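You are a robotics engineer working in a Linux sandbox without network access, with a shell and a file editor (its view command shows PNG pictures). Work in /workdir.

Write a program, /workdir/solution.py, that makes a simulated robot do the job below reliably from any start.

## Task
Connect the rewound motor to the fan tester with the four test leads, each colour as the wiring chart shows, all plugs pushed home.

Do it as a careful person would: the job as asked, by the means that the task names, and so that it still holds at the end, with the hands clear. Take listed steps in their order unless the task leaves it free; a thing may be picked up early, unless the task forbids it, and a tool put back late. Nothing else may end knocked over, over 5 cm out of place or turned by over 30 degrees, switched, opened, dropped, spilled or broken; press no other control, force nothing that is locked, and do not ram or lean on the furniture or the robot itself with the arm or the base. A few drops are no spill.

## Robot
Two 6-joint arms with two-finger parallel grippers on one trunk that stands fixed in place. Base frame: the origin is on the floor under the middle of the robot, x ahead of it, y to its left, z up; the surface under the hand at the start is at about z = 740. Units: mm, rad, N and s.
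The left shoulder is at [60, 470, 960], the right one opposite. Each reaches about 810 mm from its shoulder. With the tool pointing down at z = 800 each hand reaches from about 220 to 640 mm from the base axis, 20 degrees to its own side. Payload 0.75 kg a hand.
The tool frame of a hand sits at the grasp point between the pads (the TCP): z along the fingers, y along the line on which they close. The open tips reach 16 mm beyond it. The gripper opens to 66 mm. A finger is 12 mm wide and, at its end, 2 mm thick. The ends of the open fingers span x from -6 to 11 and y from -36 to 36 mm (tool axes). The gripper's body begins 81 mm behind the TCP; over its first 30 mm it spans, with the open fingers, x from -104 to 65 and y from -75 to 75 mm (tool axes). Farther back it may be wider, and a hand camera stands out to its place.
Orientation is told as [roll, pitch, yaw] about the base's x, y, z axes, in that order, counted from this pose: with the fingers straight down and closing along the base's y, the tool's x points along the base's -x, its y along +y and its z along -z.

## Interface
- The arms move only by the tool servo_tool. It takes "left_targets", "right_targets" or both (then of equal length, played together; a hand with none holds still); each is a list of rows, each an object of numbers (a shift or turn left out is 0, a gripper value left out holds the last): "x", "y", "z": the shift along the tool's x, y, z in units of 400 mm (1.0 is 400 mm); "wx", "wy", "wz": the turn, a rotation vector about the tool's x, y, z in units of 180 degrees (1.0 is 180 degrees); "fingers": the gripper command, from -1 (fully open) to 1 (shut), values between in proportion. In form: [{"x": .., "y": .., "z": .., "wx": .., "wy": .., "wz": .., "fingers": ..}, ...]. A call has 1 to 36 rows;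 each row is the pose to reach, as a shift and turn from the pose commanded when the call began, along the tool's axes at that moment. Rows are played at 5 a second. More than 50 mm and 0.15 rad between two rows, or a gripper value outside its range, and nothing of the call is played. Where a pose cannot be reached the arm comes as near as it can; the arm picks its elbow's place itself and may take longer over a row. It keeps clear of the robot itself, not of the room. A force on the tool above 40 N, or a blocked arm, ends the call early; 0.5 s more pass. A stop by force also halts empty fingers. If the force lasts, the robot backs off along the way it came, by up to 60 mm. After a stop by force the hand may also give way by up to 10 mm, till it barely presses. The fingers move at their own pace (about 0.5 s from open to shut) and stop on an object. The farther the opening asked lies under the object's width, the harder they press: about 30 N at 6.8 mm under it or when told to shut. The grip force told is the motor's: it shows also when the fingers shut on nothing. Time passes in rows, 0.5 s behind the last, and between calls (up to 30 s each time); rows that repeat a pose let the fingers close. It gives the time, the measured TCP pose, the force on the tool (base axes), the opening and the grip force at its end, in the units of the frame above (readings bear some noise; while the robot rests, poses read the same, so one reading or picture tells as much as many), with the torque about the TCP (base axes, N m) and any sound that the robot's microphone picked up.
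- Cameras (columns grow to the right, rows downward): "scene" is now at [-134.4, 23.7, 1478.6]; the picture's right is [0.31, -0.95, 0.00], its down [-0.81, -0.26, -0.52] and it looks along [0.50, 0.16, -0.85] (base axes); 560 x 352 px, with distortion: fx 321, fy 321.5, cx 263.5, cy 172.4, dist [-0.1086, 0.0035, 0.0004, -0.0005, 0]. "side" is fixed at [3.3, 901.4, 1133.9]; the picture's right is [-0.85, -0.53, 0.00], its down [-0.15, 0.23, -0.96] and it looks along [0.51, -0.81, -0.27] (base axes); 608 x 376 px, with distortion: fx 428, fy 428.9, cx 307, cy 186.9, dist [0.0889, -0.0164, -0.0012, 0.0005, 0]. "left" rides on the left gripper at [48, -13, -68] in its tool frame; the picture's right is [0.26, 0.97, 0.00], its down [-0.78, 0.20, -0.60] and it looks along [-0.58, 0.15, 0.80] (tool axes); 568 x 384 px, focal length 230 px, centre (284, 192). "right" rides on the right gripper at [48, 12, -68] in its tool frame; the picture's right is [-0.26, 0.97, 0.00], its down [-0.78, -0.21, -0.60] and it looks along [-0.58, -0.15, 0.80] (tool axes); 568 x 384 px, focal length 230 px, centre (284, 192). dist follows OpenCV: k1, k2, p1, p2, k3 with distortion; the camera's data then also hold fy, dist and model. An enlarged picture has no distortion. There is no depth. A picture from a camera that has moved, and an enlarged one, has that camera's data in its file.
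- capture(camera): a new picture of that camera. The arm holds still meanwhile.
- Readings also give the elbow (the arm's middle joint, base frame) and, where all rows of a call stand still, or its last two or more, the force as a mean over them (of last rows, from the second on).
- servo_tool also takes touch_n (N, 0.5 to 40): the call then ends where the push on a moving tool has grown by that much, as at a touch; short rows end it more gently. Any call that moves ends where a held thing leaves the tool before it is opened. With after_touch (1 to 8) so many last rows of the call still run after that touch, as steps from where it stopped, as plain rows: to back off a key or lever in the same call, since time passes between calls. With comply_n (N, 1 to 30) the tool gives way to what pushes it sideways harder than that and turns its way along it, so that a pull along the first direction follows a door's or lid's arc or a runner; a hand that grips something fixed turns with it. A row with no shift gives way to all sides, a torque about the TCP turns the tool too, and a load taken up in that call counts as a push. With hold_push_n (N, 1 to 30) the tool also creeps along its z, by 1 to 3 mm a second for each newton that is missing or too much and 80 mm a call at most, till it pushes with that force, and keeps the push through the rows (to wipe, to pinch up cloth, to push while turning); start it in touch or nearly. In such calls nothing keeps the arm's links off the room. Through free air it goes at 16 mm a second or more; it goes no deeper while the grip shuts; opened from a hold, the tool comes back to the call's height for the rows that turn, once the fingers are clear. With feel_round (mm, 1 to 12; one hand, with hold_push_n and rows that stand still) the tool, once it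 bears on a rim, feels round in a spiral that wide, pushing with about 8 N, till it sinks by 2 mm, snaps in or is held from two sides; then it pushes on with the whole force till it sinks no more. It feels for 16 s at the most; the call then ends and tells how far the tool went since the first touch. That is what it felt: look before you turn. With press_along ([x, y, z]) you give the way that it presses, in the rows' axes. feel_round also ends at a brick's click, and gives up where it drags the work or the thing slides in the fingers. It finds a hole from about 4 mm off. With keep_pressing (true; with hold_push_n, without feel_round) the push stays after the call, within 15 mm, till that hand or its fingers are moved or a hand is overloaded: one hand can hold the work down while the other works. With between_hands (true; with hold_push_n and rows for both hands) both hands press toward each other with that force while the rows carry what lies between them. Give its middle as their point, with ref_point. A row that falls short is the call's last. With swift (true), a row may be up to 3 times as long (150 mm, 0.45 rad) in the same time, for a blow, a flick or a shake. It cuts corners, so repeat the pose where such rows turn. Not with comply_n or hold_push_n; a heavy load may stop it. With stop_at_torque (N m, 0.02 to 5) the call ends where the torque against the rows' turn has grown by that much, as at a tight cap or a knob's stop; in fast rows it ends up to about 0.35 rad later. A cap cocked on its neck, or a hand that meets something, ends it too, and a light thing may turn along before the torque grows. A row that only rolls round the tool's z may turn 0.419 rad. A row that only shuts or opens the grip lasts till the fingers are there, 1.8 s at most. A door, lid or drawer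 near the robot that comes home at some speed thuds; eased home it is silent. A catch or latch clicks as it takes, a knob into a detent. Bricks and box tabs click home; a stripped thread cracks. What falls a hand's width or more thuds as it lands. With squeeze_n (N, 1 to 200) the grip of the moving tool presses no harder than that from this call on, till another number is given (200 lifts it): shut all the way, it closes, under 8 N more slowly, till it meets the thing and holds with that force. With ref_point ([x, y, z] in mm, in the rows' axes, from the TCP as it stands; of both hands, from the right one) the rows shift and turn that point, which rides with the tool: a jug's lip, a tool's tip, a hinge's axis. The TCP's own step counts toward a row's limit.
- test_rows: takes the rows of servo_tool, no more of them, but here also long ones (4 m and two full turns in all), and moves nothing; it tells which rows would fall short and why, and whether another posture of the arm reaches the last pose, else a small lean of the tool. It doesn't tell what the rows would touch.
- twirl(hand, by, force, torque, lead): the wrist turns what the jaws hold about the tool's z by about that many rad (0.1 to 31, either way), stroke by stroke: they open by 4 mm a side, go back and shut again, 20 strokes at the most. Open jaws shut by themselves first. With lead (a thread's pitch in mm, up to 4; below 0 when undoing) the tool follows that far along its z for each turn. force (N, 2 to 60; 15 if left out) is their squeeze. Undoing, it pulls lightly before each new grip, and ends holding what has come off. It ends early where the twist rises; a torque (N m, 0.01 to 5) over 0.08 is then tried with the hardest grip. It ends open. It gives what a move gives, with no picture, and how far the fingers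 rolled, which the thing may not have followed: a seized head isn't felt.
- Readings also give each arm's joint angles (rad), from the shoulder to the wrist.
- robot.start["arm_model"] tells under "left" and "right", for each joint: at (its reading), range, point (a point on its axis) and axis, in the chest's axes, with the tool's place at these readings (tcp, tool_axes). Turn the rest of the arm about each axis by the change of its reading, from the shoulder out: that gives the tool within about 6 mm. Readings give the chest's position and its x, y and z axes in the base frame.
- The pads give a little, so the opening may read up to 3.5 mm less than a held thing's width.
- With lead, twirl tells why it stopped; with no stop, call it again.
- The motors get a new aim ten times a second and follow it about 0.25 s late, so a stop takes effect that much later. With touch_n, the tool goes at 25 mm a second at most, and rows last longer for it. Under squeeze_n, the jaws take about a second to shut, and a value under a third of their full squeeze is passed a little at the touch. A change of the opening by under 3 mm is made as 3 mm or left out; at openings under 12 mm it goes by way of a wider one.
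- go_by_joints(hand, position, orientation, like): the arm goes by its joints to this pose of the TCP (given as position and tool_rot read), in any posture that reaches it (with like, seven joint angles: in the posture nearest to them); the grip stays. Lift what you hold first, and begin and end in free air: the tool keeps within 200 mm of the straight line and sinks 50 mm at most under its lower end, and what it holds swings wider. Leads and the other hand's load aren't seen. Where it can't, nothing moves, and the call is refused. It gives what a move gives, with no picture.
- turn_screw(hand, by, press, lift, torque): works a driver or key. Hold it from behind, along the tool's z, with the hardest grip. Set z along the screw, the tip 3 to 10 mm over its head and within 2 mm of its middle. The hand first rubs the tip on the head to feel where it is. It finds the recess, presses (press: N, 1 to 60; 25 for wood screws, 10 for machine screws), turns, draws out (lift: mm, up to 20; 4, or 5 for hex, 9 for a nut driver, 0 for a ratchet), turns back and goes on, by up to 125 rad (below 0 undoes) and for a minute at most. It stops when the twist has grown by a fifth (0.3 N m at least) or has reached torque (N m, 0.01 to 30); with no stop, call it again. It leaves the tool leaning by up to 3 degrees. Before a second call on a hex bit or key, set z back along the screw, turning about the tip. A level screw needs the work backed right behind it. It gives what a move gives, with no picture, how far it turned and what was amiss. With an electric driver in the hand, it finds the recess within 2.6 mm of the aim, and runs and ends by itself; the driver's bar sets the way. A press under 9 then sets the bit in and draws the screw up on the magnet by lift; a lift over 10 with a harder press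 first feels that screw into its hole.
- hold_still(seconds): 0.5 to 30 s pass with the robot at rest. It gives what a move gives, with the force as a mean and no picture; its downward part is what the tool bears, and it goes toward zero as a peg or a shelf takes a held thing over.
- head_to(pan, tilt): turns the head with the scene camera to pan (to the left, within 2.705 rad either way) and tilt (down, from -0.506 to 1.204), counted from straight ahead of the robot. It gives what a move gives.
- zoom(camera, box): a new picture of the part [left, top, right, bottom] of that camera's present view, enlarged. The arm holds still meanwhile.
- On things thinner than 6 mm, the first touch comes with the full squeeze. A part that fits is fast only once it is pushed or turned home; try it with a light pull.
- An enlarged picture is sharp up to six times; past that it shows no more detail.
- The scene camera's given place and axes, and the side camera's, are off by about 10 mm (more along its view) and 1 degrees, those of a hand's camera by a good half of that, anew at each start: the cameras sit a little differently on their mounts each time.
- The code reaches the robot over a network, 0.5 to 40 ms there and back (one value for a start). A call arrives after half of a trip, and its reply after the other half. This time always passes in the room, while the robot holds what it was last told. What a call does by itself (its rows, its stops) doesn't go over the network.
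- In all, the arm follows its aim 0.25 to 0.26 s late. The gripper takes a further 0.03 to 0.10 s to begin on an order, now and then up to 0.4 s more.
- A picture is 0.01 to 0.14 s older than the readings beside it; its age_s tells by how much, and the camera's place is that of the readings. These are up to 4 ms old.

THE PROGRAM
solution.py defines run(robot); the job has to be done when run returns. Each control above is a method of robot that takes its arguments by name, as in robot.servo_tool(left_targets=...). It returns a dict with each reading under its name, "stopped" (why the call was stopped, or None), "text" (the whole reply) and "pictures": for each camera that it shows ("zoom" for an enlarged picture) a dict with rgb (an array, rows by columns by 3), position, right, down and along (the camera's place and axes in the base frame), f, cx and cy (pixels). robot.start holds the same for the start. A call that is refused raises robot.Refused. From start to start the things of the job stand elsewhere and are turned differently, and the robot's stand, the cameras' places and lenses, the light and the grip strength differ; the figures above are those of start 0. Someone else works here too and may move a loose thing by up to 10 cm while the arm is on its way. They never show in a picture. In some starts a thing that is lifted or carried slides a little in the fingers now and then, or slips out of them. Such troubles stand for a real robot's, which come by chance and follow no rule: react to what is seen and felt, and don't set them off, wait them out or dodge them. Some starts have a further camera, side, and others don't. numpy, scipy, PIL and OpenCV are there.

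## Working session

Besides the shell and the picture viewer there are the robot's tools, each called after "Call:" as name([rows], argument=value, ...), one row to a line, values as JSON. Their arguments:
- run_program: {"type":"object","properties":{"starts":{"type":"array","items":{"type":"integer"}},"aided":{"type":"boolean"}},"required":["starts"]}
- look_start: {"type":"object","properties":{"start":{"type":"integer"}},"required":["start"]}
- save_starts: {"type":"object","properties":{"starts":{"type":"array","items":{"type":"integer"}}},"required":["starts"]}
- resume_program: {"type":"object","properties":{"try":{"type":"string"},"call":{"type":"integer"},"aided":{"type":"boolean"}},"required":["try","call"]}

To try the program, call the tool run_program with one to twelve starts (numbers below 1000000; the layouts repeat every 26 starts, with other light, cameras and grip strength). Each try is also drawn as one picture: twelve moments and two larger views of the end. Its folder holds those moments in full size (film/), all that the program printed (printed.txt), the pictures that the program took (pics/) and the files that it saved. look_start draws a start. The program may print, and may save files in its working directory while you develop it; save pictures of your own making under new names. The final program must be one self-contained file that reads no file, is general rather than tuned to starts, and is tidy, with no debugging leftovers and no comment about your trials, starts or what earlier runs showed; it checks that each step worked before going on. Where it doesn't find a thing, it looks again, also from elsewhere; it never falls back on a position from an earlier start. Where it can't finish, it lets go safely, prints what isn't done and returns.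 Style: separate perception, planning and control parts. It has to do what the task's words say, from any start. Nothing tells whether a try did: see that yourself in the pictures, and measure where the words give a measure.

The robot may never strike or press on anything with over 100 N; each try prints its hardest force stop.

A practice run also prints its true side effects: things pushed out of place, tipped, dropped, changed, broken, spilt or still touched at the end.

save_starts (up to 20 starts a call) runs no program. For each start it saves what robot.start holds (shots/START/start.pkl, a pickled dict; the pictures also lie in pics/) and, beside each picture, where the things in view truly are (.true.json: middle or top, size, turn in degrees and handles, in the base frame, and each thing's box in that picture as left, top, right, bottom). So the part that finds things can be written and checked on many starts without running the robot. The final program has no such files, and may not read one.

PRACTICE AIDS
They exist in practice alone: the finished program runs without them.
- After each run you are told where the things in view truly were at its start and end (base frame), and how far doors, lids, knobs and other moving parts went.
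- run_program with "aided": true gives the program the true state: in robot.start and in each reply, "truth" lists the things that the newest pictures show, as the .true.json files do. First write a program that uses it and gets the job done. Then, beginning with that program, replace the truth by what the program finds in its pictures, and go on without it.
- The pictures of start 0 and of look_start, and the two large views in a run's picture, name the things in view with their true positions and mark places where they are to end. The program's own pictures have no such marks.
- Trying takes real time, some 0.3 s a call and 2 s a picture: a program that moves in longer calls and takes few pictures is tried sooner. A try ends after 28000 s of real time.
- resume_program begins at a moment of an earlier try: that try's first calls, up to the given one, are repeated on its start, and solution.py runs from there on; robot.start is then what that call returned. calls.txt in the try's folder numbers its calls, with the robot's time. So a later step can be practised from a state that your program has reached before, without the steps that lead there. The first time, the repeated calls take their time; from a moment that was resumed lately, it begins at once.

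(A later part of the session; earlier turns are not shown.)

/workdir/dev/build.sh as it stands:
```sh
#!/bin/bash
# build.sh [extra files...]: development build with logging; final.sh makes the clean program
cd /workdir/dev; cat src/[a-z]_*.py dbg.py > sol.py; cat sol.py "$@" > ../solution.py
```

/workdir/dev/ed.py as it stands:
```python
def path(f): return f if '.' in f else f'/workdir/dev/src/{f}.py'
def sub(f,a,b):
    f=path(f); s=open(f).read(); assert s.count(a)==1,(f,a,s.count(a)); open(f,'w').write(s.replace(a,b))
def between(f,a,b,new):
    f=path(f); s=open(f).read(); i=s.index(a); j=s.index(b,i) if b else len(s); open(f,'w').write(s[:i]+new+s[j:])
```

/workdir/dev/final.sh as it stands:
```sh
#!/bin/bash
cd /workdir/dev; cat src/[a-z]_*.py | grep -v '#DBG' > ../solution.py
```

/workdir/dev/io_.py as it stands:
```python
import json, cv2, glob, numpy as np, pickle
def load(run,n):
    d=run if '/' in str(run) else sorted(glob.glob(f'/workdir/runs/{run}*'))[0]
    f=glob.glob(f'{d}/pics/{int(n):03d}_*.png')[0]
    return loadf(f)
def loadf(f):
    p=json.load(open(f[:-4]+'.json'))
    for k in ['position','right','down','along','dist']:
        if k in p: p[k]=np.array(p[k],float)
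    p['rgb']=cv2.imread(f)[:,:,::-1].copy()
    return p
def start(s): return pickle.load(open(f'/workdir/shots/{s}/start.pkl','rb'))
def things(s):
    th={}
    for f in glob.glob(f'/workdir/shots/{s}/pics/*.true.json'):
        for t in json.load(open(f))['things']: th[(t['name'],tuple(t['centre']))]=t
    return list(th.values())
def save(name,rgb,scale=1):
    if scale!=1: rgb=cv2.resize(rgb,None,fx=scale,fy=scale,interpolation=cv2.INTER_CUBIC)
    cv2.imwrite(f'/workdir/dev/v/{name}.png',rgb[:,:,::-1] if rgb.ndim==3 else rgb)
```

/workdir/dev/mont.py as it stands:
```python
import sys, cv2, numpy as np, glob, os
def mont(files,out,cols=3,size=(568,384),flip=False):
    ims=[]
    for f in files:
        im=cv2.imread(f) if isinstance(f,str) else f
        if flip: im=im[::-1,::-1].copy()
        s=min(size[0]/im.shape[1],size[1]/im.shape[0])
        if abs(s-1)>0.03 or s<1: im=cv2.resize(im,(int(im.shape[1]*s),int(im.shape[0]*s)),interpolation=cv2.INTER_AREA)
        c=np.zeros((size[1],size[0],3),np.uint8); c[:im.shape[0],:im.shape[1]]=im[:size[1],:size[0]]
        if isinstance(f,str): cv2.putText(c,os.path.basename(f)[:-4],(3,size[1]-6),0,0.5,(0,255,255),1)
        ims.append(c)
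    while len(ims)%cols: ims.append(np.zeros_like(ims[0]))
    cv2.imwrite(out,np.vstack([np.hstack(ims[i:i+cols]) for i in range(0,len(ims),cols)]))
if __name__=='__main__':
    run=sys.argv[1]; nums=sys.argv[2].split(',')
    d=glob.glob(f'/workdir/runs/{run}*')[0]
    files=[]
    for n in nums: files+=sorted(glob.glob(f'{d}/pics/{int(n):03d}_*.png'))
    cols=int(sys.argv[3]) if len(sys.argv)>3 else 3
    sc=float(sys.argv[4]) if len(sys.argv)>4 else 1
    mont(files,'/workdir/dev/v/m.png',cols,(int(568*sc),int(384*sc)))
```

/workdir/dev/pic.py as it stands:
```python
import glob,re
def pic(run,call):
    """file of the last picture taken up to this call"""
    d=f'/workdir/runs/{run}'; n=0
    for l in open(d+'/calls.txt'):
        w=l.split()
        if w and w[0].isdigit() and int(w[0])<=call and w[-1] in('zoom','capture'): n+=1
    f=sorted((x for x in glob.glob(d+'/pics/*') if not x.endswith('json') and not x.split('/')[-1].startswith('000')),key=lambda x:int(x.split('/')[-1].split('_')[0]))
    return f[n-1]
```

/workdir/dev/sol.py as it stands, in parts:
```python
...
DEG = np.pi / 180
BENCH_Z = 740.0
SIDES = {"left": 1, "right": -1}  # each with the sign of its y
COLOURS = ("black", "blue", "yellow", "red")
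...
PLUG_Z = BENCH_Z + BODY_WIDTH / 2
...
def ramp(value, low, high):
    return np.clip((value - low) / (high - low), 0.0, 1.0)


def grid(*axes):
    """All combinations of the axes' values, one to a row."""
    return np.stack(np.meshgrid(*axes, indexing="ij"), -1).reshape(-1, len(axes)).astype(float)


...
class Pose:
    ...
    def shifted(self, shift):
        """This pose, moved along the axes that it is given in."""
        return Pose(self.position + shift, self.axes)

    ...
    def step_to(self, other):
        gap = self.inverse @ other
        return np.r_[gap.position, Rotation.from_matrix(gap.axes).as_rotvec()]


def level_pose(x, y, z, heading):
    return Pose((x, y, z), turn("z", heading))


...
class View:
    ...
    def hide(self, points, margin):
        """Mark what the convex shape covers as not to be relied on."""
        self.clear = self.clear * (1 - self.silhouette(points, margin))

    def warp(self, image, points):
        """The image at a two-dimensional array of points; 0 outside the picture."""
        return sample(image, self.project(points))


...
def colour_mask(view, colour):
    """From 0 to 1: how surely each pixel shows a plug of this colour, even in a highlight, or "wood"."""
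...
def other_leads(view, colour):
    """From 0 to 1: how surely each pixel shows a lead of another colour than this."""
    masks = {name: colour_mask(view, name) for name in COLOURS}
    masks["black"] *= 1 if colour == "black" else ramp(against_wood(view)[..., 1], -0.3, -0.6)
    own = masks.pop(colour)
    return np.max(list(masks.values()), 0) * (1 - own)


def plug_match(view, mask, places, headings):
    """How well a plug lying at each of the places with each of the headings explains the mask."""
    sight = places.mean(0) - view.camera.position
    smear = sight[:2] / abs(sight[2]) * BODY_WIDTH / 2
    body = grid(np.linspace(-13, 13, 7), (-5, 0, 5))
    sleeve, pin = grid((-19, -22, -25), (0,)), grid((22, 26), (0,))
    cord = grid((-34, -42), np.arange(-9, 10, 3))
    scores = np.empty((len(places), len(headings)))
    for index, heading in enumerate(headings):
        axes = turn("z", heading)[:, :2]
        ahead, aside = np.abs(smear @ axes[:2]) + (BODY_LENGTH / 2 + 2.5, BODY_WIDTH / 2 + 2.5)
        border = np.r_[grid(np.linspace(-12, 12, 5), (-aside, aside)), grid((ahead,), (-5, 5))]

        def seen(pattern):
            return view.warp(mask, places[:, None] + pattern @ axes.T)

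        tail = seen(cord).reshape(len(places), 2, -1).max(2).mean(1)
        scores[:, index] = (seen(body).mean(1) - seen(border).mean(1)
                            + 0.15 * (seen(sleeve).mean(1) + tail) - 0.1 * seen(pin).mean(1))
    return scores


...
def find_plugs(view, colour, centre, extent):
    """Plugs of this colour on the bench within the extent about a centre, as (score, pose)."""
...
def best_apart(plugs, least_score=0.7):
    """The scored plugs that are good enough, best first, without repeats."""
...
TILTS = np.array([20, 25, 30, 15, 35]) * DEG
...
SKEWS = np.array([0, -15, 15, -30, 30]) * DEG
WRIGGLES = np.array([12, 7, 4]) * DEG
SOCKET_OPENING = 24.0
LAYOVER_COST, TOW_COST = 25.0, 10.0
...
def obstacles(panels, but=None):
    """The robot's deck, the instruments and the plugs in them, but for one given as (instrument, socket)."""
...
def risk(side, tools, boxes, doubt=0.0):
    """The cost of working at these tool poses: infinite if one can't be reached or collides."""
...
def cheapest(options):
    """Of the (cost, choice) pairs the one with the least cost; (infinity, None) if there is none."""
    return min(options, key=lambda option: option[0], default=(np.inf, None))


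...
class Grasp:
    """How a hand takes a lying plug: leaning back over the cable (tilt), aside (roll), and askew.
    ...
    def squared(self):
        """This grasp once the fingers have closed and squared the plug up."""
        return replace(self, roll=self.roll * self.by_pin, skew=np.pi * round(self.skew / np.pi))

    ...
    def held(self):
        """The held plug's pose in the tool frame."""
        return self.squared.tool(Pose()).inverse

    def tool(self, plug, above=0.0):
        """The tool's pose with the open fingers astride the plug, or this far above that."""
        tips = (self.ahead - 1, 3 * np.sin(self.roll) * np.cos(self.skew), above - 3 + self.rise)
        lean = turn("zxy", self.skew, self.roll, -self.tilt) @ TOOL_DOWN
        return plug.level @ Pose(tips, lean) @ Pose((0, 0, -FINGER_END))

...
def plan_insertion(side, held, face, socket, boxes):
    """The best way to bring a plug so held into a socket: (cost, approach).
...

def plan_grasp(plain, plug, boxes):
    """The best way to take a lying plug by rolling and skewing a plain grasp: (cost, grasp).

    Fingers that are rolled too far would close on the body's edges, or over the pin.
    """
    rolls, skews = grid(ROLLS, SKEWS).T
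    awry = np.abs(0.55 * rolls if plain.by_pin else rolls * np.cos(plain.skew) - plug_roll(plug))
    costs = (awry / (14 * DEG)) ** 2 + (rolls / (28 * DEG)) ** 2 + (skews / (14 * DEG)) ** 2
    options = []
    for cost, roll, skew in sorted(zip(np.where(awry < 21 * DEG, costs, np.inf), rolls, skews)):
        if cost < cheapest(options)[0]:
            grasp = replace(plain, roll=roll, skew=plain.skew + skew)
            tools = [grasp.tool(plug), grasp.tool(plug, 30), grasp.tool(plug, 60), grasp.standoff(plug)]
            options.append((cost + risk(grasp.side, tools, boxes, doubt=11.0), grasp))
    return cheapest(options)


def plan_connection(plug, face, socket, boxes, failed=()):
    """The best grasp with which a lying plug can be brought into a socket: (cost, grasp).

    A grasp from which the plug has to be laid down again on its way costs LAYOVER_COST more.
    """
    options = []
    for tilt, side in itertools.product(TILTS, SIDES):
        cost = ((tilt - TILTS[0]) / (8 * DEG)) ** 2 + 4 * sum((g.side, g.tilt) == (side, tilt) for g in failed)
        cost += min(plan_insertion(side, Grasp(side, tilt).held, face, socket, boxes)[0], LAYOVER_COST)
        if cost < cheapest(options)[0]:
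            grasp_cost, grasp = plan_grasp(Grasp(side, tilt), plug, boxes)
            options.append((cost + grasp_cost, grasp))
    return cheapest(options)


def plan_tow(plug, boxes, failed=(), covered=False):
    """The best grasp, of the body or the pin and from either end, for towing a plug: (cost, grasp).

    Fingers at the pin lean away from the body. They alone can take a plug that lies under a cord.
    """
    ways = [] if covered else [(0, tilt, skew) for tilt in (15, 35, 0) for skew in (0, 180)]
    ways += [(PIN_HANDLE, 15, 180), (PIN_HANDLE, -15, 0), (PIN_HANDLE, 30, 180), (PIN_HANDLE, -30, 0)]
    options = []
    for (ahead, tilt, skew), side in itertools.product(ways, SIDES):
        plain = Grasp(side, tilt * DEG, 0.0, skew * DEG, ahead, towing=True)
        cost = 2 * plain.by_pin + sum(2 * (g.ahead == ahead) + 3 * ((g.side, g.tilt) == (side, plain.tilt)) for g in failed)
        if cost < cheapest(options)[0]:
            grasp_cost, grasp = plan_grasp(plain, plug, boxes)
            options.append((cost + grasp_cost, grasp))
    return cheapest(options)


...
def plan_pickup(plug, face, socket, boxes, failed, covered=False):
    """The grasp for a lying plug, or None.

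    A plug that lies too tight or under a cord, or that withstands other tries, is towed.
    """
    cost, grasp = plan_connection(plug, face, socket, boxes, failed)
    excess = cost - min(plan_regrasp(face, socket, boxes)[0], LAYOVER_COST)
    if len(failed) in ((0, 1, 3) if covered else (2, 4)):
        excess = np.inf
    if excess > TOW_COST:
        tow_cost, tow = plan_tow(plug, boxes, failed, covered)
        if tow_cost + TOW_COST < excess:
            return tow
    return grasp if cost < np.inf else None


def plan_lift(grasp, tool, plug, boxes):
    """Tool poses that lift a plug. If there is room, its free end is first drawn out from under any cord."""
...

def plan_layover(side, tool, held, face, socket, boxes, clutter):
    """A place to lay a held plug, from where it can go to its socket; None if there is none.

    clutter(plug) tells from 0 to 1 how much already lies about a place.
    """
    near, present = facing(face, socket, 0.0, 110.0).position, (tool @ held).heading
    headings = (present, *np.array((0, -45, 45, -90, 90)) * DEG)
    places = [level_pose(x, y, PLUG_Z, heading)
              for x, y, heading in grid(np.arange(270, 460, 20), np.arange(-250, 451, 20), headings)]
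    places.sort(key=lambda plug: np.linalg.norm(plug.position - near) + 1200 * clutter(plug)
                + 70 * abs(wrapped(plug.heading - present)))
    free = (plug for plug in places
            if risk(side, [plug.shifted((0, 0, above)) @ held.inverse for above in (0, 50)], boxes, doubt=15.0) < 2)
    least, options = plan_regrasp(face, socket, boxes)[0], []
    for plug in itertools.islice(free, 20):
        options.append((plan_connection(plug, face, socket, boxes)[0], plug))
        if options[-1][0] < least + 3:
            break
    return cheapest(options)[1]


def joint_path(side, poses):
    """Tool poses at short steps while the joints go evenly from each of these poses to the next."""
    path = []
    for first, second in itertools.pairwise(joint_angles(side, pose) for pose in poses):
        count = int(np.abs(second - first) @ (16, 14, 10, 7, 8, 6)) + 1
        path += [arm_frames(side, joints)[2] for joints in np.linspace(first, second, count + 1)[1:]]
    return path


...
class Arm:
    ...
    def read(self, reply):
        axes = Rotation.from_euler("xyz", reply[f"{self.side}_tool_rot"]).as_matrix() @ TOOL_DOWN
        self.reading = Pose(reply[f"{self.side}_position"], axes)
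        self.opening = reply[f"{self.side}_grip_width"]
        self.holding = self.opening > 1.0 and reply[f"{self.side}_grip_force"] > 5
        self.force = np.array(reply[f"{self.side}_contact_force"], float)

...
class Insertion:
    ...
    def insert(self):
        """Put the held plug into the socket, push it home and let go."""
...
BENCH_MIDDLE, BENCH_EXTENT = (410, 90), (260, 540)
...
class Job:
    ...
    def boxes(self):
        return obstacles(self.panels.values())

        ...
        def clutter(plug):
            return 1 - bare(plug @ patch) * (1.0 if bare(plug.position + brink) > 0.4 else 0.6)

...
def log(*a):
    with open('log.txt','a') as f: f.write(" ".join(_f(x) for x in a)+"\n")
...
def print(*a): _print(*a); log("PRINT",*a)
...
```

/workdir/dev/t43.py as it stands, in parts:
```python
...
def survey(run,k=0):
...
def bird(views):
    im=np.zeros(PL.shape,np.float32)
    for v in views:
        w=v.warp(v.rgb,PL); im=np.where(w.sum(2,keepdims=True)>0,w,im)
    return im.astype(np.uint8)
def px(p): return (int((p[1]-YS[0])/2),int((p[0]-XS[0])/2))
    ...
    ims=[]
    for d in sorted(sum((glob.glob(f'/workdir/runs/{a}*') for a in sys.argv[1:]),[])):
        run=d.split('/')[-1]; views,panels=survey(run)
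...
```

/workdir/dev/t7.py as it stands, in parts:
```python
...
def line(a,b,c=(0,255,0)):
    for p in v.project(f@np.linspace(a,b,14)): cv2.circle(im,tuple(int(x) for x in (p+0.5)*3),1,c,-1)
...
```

View /workdir/dev/v/a.jpg

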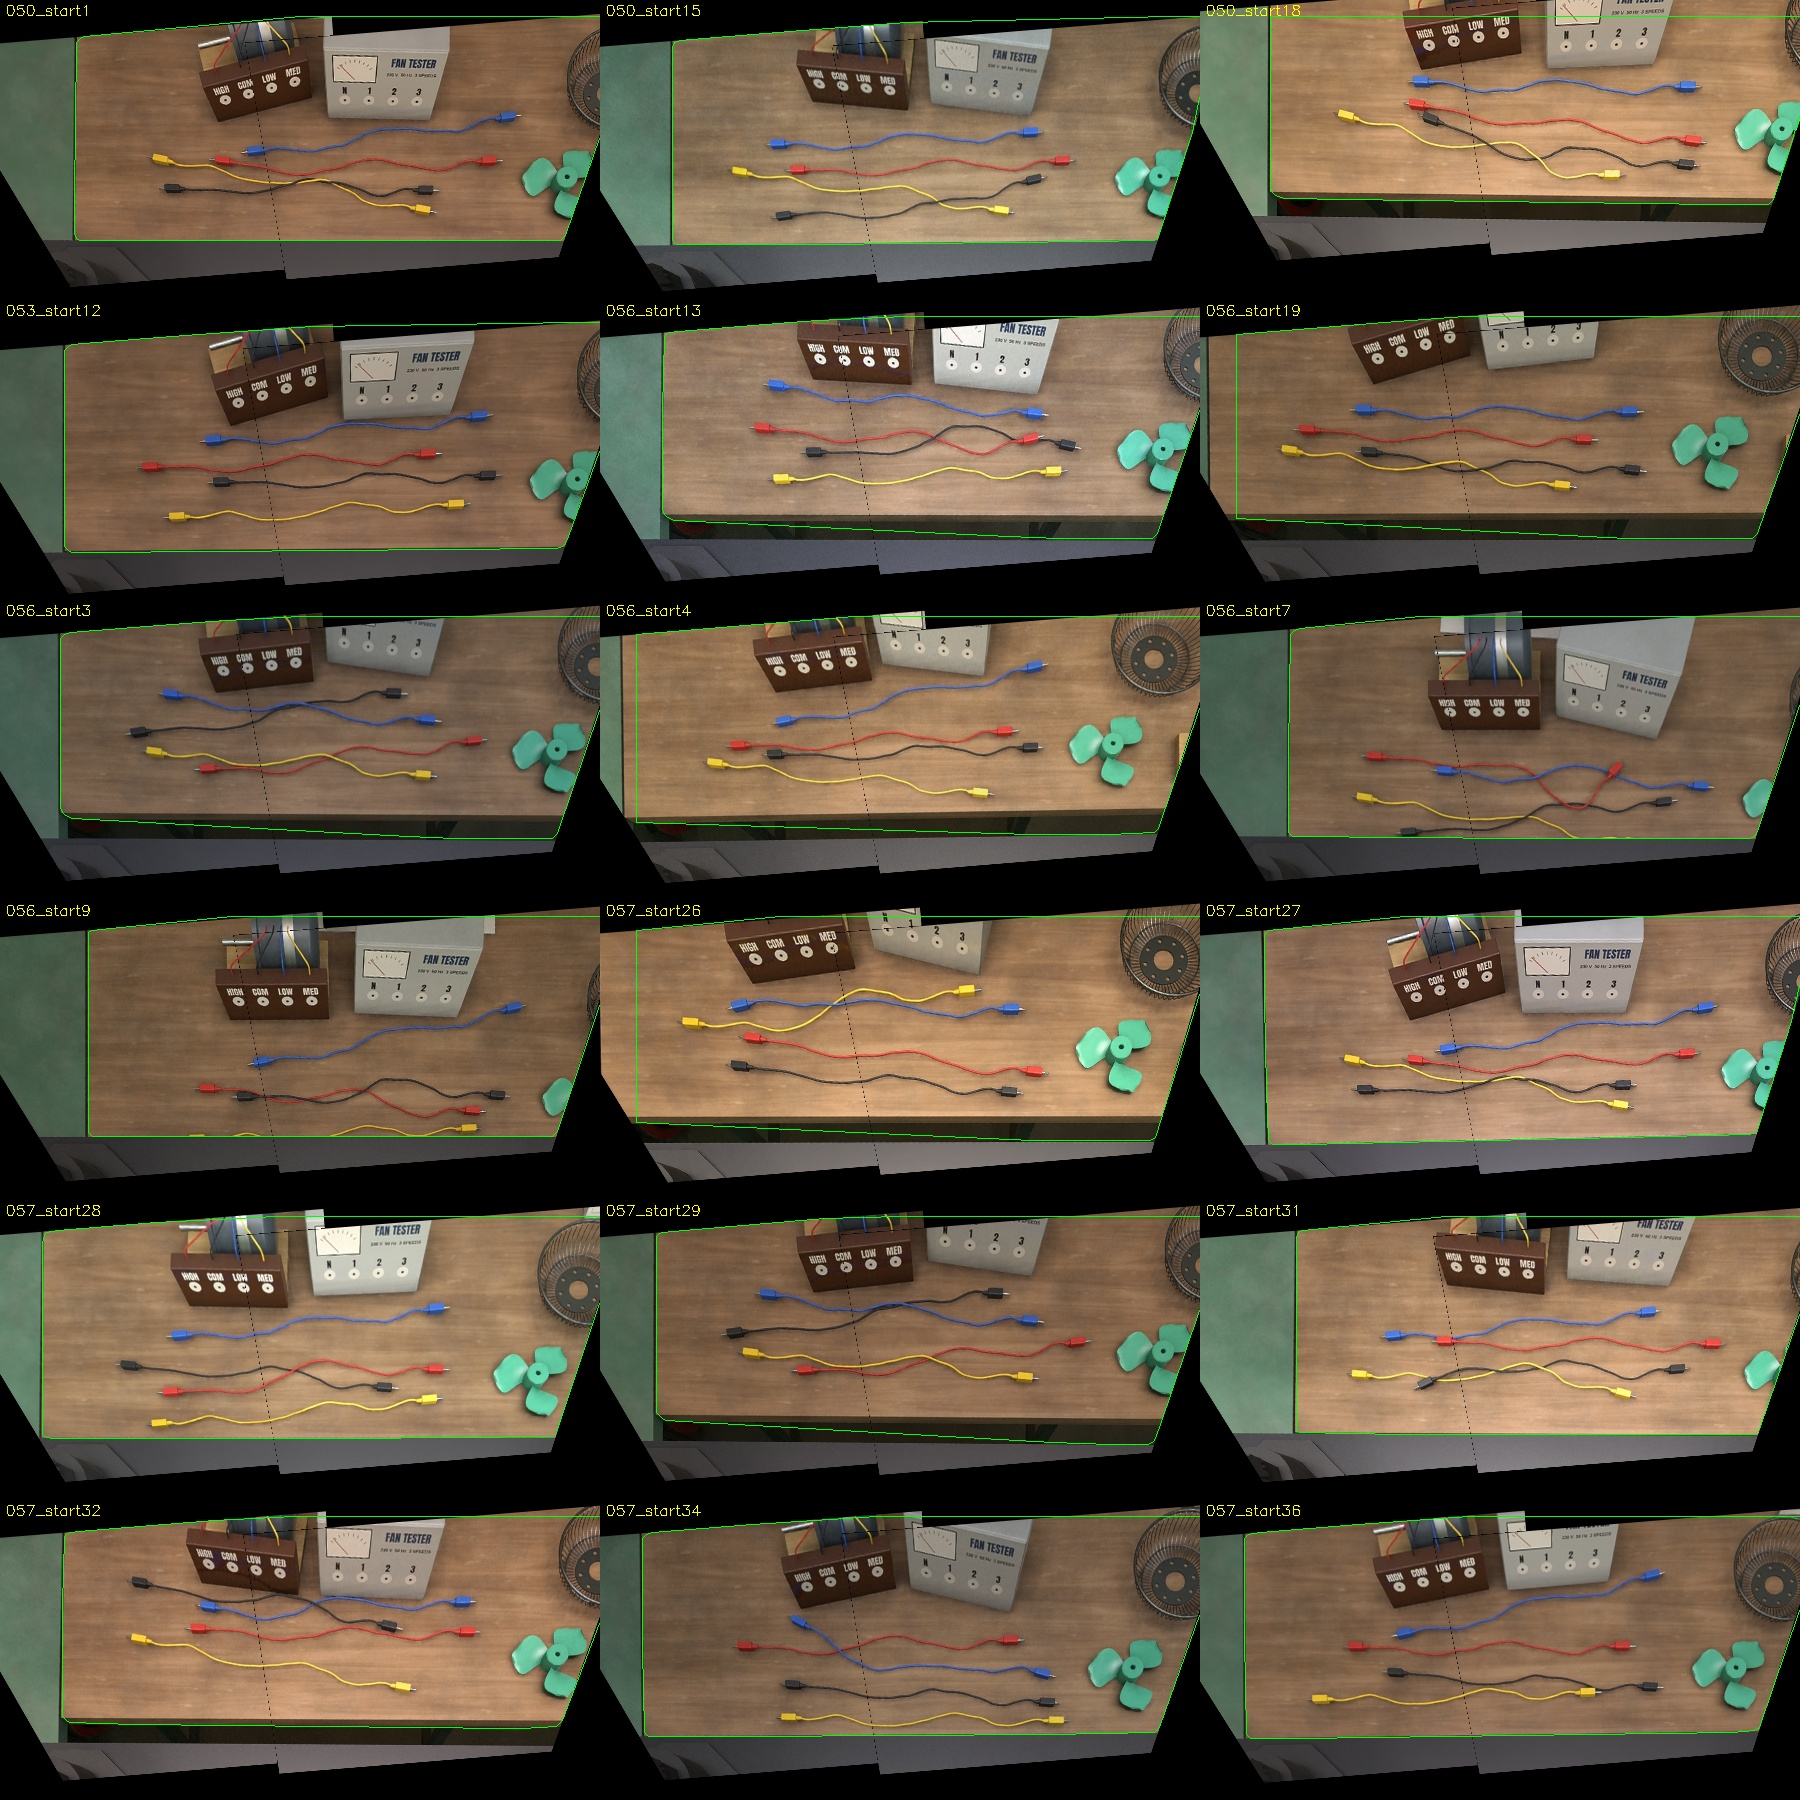

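```bash
cd /workdir/dev; python3 - <<'E'
from ed import *
sub('c_plug','''def plug_match(view, mask''','''def front_edge(views):
    """The x at which the bench top ends toward the robot, or goes out of sight."""
    xs, ys = np.arange(430.0, 150, -3), np.arange(-200.0, 400, 4)
    places = grid(xs, ys, (BENCH_Z,)).reshape(len(xs), len(ys), 3)
    wood = np.max([view.warp(view.rgb[..., 1] * colour_mask(view, "wood"), places) for view in views], 0)
    light = np.percentile(wood, 70, axis=1)
    return xs[np.argmax(np.r_[light, -1] < 0.7 * np.median(light[:30])) - 1]


def clutter_gauge(views, colour):
    """A function that tells what share of the bench about a plug's pose is taken up, other than by its own lead."""
    masks = [np.maximum(colour_mask(view, "wood"), colour_mask(view, colour)) * (1 - other_leads(view, colour))
             for view in views]
    patch = grid(np.arange(-32, 33, 4), np.arange(-24, 25, 3), (-4,))
    return lambda plug: 1 - max(view.warp(mask, plug @ patch).mean() for view, mask in zip(views, masks))


def plug_match(view, mask''')
between('i_plan','def plan_connection','def plan_tow','''def plain_grasps(face, socket, boxes, failed=()):
    """Each hand's grasps at each tilt, with the cost of bringing a plug so held into a socket; the cheapest first.

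    A grasp from which the plug has to be laid down again on its way costs LAYOVER_COST for that.
    """
    options = []
    for tilt, side in itertools.product(TILTS, SIDES):
        cost = ((tilt - TILTS[0]) / (8 * DEG)) ** 2 + 4 * sum((g.side, g.tilt) == (side, tilt) for g in failed)
        cost += min(plan_insertion(side, Grasp(side, tilt).held, face, socket, boxes)[0], LAYOVER_COST)
        options.append((cost, Grasp(side, tilt)))
    return sorted(options, key=lambda option: option[0])


def plan_connection(plug, plains, boxes, bound=np.inf):
    """The best way to take a lying plug with one of the plain grasps, if it costs less than a bound: (cost, grasp)."""
    options = [(bound, None)]
    for cost, plain in plains:
        if cost < cheapest(options)[0]:
            grasp_cost, grasp = plan_grasp(plain, plug, boxes, cheapest(options)[0] - cost)
            options.append((cost + grasp_cost, grasp))
    return cheapest(options)


''')
sub('i_plan','''def plan_grasp(plain, plug, boxes):
    """The best way to take a lying plug by rolling and skewing a plain grasp: (cost, grasp).
''','''def plan_grasp(plain, plug, boxes, bound=np.inf):
    """The best way to take a lying plug by rolling and skewing a plain grasp, within a bound: (cost, grasp).
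''')
sub('i_plan','''rolls, skews)):
        if cost < cheapest(options)[0]:''','''rolls, skews)):
        if cost < min(cheapest(options)[0], bound):''')
sub('i_plan','''    cost, grasp = plan_connection(plug, face, socket, boxes, failed)
''','''    cost, grasp = plan_connection(plug, plain_grasps(face, socket, boxes, failed), boxes)
''')
sub('i_plan','''    return grasp if cost < np.inf else None
''','''    return grasp
''')
between('i_plan','def plan_layover','def joint_path','''def plan_layover(side, tool, held, plains, boxes, edge, clutter):
    """A place to lay a held plug, from where a plain grasp can take it; None if there is none.

    It is kept near, since a cord that is pushed or bent far springs back, and away from the bench's
    front edge. clutter(plug) tells from 0 to 1 how much already lies about a place.
    """
    present, places = (tool @ held).level, []
    for x, y, swing in grid(np.arange(edge + 40, 520, 20), np.arange(-260, 441, 20), LAYOVER_SWINGS):
        plug = level_pose(x, y, PLUG_Z, present.heading + swing)
        ahead, aside = present.step_to(plug)[:2]
        cost = np.hypot(max(ahead, -1.5 * ahead), aside) / 30 + abs(swing) / (20 * DEG)
        places.append((cost + 30 * ramp(x - edge, 125, 40) ** 2 + 40 * clutter(plug), plug))
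    options = []
    for cost, plug in sorted(places, key=lambda place: place[0]):
        if cost + plains[0][0] < cheapest(options)[0]:
            cost += risk(side, [plug.shifted((0, 0, above)) @ held.inverse for above in (0, 50)], boxes, doubt=15.0)
            if cost + plains[0][0] < cheapest(options)[0]:
                taking, grasp = plan_connection(plug, plains, boxes, plains[0][0] + LAYOVER_COST)
                if grasp:
                    options.append((cost + plains[0][0] + 2 * (taking - plains[0][0]), plug))
    return cheapest(options)[1]


''')
sub('i_plan','''WRIGGLES = ''','''LAYOVER_SWINGS = np.array([0, -20, 20, -45, 45, -90, 90]) * DEG
WRIGGLES = ''')
E
./build.sh; cat > t44.py <<'E'
from t43 import *
import time
CH={'motor':dict(black=1,blue=2,yellow=3,red=0),'tester':dict(black=0,blue=1,yellow=2,red=3)}
ims=[]
for d in sorted(sum((glob.glob(f'/workdir/runs/{a}*') for a in sys.argv[1:]),[])):
    run=d.split('/')[-1]; views,panels=survey(run); edge=front_edge(views); boxes=obstacles(panels)
    im=bird(views).copy(); cv2.line(im,px((edge,-500)),px((edge,700)),(0,255,0),1)
    for v,b in itertools.product(views,boxes[1:]): v.hide(np.maximum(b.corners, (-np.inf, -np.inf, BENCH_Z + 22)), 0)
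    for col in COLOURS:
        found=best_apart([p for v in views for p in find_plugs(v,col,BENCH_MIDDLE,BENCH_EXTENT)])[:2]
        for s,plug in found:
            panel=[p for p in panels if p.name==('motor' if plug.position[1]>np.mean([q.position[1] for _,q in found]) else 'tester')][0]
            k=CH[panel.name][col]; g=plan_pickup(plug,panel.pose,k,boxes,[])
            if g is None: print(run,col,panel.name,'NONE'); continue
            if not (g.towing or abs(g.skew)>20*DEG): continue
            t=time.time(); plains=plain_grasps(panel.pose,k,boxes); tool=plan_lift(g,g.squared.tool(plug),plug,boxes)[-1]
            place=plan_layover(g.side,tool,g.held,plains,boxes,edge,clutter_gauge(views,col))
            c,g2=plan_connection(place,plains,boxes)
            print(run,col,panel.name,'tow' if g.towing else 'skew',plug.position[:2],'%.0f'%(plug.heading/DEG),'->',place.position[:2],'%.0f'%(place.heading/DEG),'edge',edge,'excess %.1f'%(c-plains[0][0]),g2.side,np.array([g2.tilt,g2.roll,g2.skew])/DEG,'%.1fs'%(time.time()-t))
            cv2.arrowedLine(im,px(place@(-15,0,0)),px(place@(29,0,0)),(255,0,255),2); cv2.line(im,px(plug.position),px(place.position),(255,255,255),1)
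    im=im[::-1,::-1,::-1].copy(); cv2.putText(im,run,(5,15),0,0.5,(0,255,255),1); ims.append(im)
mont(ims,'v/a.jpg',3,(600,300))
E
time python3 t44.py 056 057 050_start1 053_start12
```

```text
050_start15 blue tester tow [ 429.5 -160. ] -86 -> [ 334. -220.] -86 edge 214.0 excess 0.0 right [30.  0.  0.] 14.0s
050_start18 blue tester skew [ 520.5 -272. ] -91 -> [ 450. -260.] -91 edge 310.0 excess 0.0 right [30.  0.  0.] 0.9s
053_start12 blue tester tow [ 460.  -255.5] -86 -> [ 382. -260.] -66 edge 202.0 excess 0.2 right [25.  5.  0.] 5.4s
056_start13 blue tester tow [ 467.5 -168.5] -96 -> [ 451. -260.] -51 edge 271.0 excess 0.7 right [30. 10.  0.] 10.3s
056_start19 blue tester tow [ 471.  -157.5] -88 -> [ 394. -120.] -68 edge 274.0 excess 2.4 left [35.  0.  0.] 27.1s
056_start3 black tester skew [509.  -87.5] -86 -> [431. -80.] -41 edge 271.0 excess 2.0 left [35.  0.  0.] 12.3s
056_start4 black tester tow [ 400.5 -161. ] -84 -> [ 394. -100.] -84 edge 274.0 excess 1.2 left [30.  5.  0.] 4.6s
056_start4 blue tester tow [ 561.  -168.5] -72 -> [394. -60.] -72 edge 274.0 excess 0.1 left [30.  0.  0.] 16.4s
056_start7 black motor tow [ 292.5 -227. ] -84 -> [343. -60.] -64 edge 223.0 excess 0.0 left [20.  0.  0.] 3.1s
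056_start7 black tester tow [ 293.5 -389.5] 9 -> [ 343. -260.] -11 edge 223.0 excess 0.0 right [30.  0.  0.] 1.2s
056_start7 yellow tester tow [264.   67.5] -81 -> [323. -40.] -61 edge 223.0 excess 1.0 right [25.  5.  0.] 10.3s
056_start9 blue tester tow [ 478.5 -324.5] -77 -> [ 346. -260.] -77 edge 226.0 excess 0.0 right [25.  0.  0.] 1.4s
057_start26 blue tester tow [ 477.5 -121.5] -86 -> [408. -60.] -86 edge 268.0 excess 0.4 left [30.  0.  0.] 4.2s
057_start26 yellow tester skew [512.  -35.5] -86 -> [428. -20.] -86 edge 268.0 excess 0.1 left [30.  0.  0.] 1.0s
057_start28 blue tester tow [ 478.  -171.5] -81 -> [ 406. -220.] -81 edge 226.0 excess 0.0 right [30.  0.  0.] 4.5s
057_start29 black tester tow [507. -90.] -94 -> [425. -40.] -94 edge 265.0 excess 1.8 left [35.  0.  0.] 25.5s
057_start29 blue motor skew [503.5 358.5] 84 -> [505. 440.] 84 edge 265.0 excess 0.0 left [20.  0.  0.] 0.9s
057_start32 blue tester tow [ 491.5 -224.5] -86 -> [ 382. -200.] -86 edge 262.0 excess 0.0 right [30.  0.  0.] 1.0s
057_start34 blue tester tow [ 348.  -183.5] -106 -> [ 329. -120.] -86 edge 229.0 excess 0.6 left [30.  0.  0.] 15.1s
057_start36 black tester tow [ 322.5 -200. ] -88 -> [ 349. -100.] -88 edge 229.0 excess 0.6 left [25.  5.  0.] 11.6s
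057_start36 blue tester tow [ 543. -203.] -74 -> [ 449. -220.] -74 edge 229.0 excess 0.9 right [30.  5.  0.] 8.2s
real	4m47.030s
user	4m45.824s
sys	0m1.227s
```

View /workdir/dev/v/a.jpg

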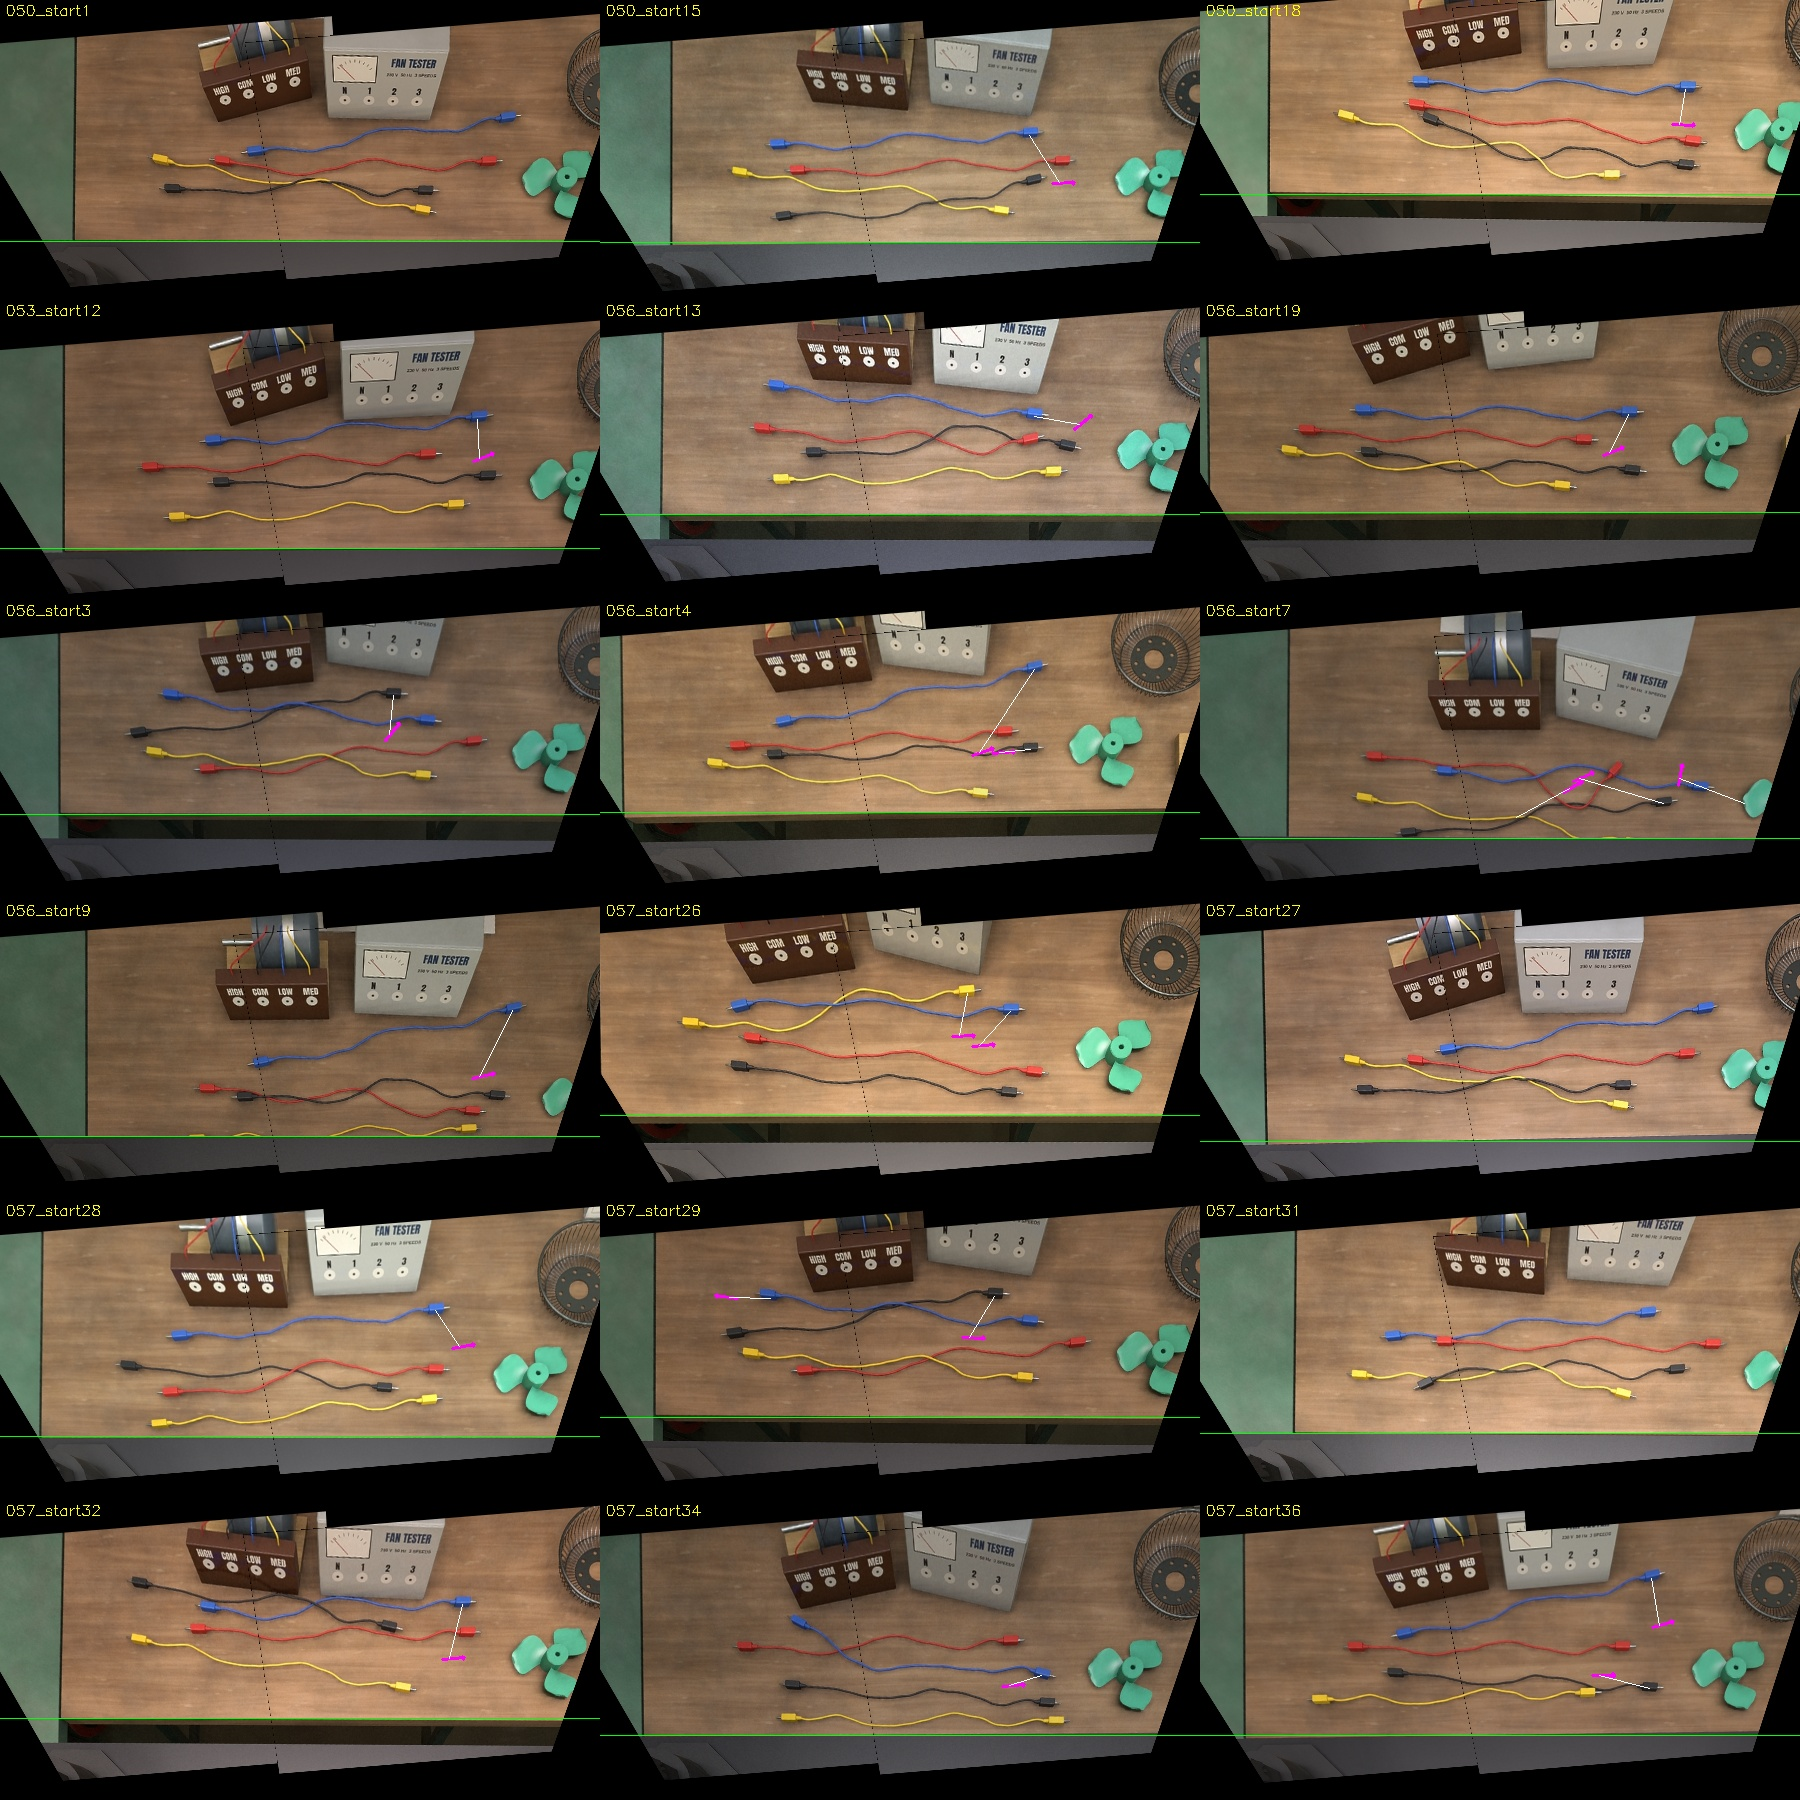

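```bash
cd /workdir/dev; python3 - <<'E'
import re,glob,numpy as np
z=[]
for d in sorted(glob.glob('/workdir/runs/05[67]*')):
    L=open(d+'/log.txt').read().splitlines(); zz=[]
    for i,l in enumerate(L):
        if l.startswith('astride'):
            r=[x for x in L[:i] if x.startswith('refit')][-1]; zz.append(float(re.findall(r'-?\d+\.?\d*',r)[2])-746.5)
    print(d[-11:],np.round(zz))
E
python3 - <<'E'
import sys; sys.path.insert(0,'/workdir/dev')
from ed import *
between('i_plan','''        places.append((cost + 30 * ramp''','def joint_path','''        places.append((cost + 30 * ramp(x - edge, 125, 40) ** 2 + 80 * clutter(plug), plug))
    least, options = plains[0][0], []
    for cost, plug in sorted(places, key=lambda place: place[0])[:900]:
        if cost < cheapest(options)[0]:
            cost += risk(side, [plug.shifted((0, 0, above)) @ held.inverse for above in (0, 50)], boxes, doubt=15.0)
        if cost < cheapest(options)[0]:
            spare = min((cheapest(options)[0] - cost) / 2, 2 * TOW_COST)
            taking, grasp = plan_connection(plug, plains, boxes, least + spare)
            options += [(cost + 2 * (taking - least), plug)] if grasp else []
    return cheapest(options)[1]


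''')
sub('c_plug','np.arange(-32, 33, 4), np.arange(-24, 25, 3), (-4,)','np.arange(-32, 33, 4), np.arange(-22, 23, 2), (-4,)')
E
cd /workdir/dev; ./build.sh; time python3 t44.py 056_start19 056_start4 056_start3 057_start29
```

```text
056_start13 [-1. -5. -1. -5. -2. -5. -2. -6. -2.]
056_start19 [-2. -3. -2. -3. -4. -1. -6. -3. -4.]
/056_start3 [-1. -4. -1. -2. -4. -2. -2. -4. -4. -2. -0. -2.]
/056_start4 [ -2.  -3.  -2.  -2.  -3.  -3.  -2.  -2. -18. -13.  -8.  -2.]
/056_start7 [-4. -1. -1. -4. -3. -4. -7. -7. -7. -4. -1.]
/056_start9 [-2. -7. -0.  0. -2. -2. -6. -6. -4. -2. -2. -2.]
057_start26 [-4. -4. -2. -4. -4. -4. -3. -3. -5.]
057_start27 [-1. -4. -3. -2. -4.  0. -3. -2.]
057_start28 [-6. -4. -2. -3. -3. -2. -3. -2. -2.]
057_start29 [-2. -4. -1. -2. -2. -4. -2. -3. -5. -0.]
057_start31 [-2. -3. -4. -4. -2. -5. -4. -3.]
057_start32 [  7.   4.   2.   2.  -6. -11.  -6.  -2.   1.   8.  -1.   6.  -1.   6.
  -2.   6.   8.   6.   6.   2.   6.   5.]
057_start34 [-2. -1. -2. -2. -1. -1. -0.  0.  2.]
057_start36 [-3. -3. -3. -2. -3. -2. -3. -2. -3.]
056_start19 blue tester tow [ 471.  -157.5] -88 -> [ 394. -120.] -68 edge 274.0 excess 2.4 left [35.  0.  0.] 3.4s
056_start3 black tester skew [509.  -87.5] -86 -> [ 431. -100.] -66 edge 271.0 excess 2.6 left [35.  0.  0.] 1.9s
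056_start4 black tester tow [ 400.5 -161. ] -84 -> [ 394. -100.] -84 edge 274.0 excess 1.2 left [30.  5.  0.] 1.2s
056_start4 blue tester tow [ 561.  -168.5] -72 -> [394. -60.] -72 edge 274.0 excess 0.1 left [30.  0.  0.] 10.8s
057_start29 black tester tow [507. -90.] -94 -> [425. -40.] -94 edge 265.0 excess 1.8 left [35.  0.  0.] 3.2s
057_start29 blue motor skew [503.5 358.5] 84 -> [465. 420.] 84 edge 265.0 excess 0.0 left [20.  0.  0.] 0.9s
real	0m44.995s
user	0m44.975s
sys	0m0.291s
```

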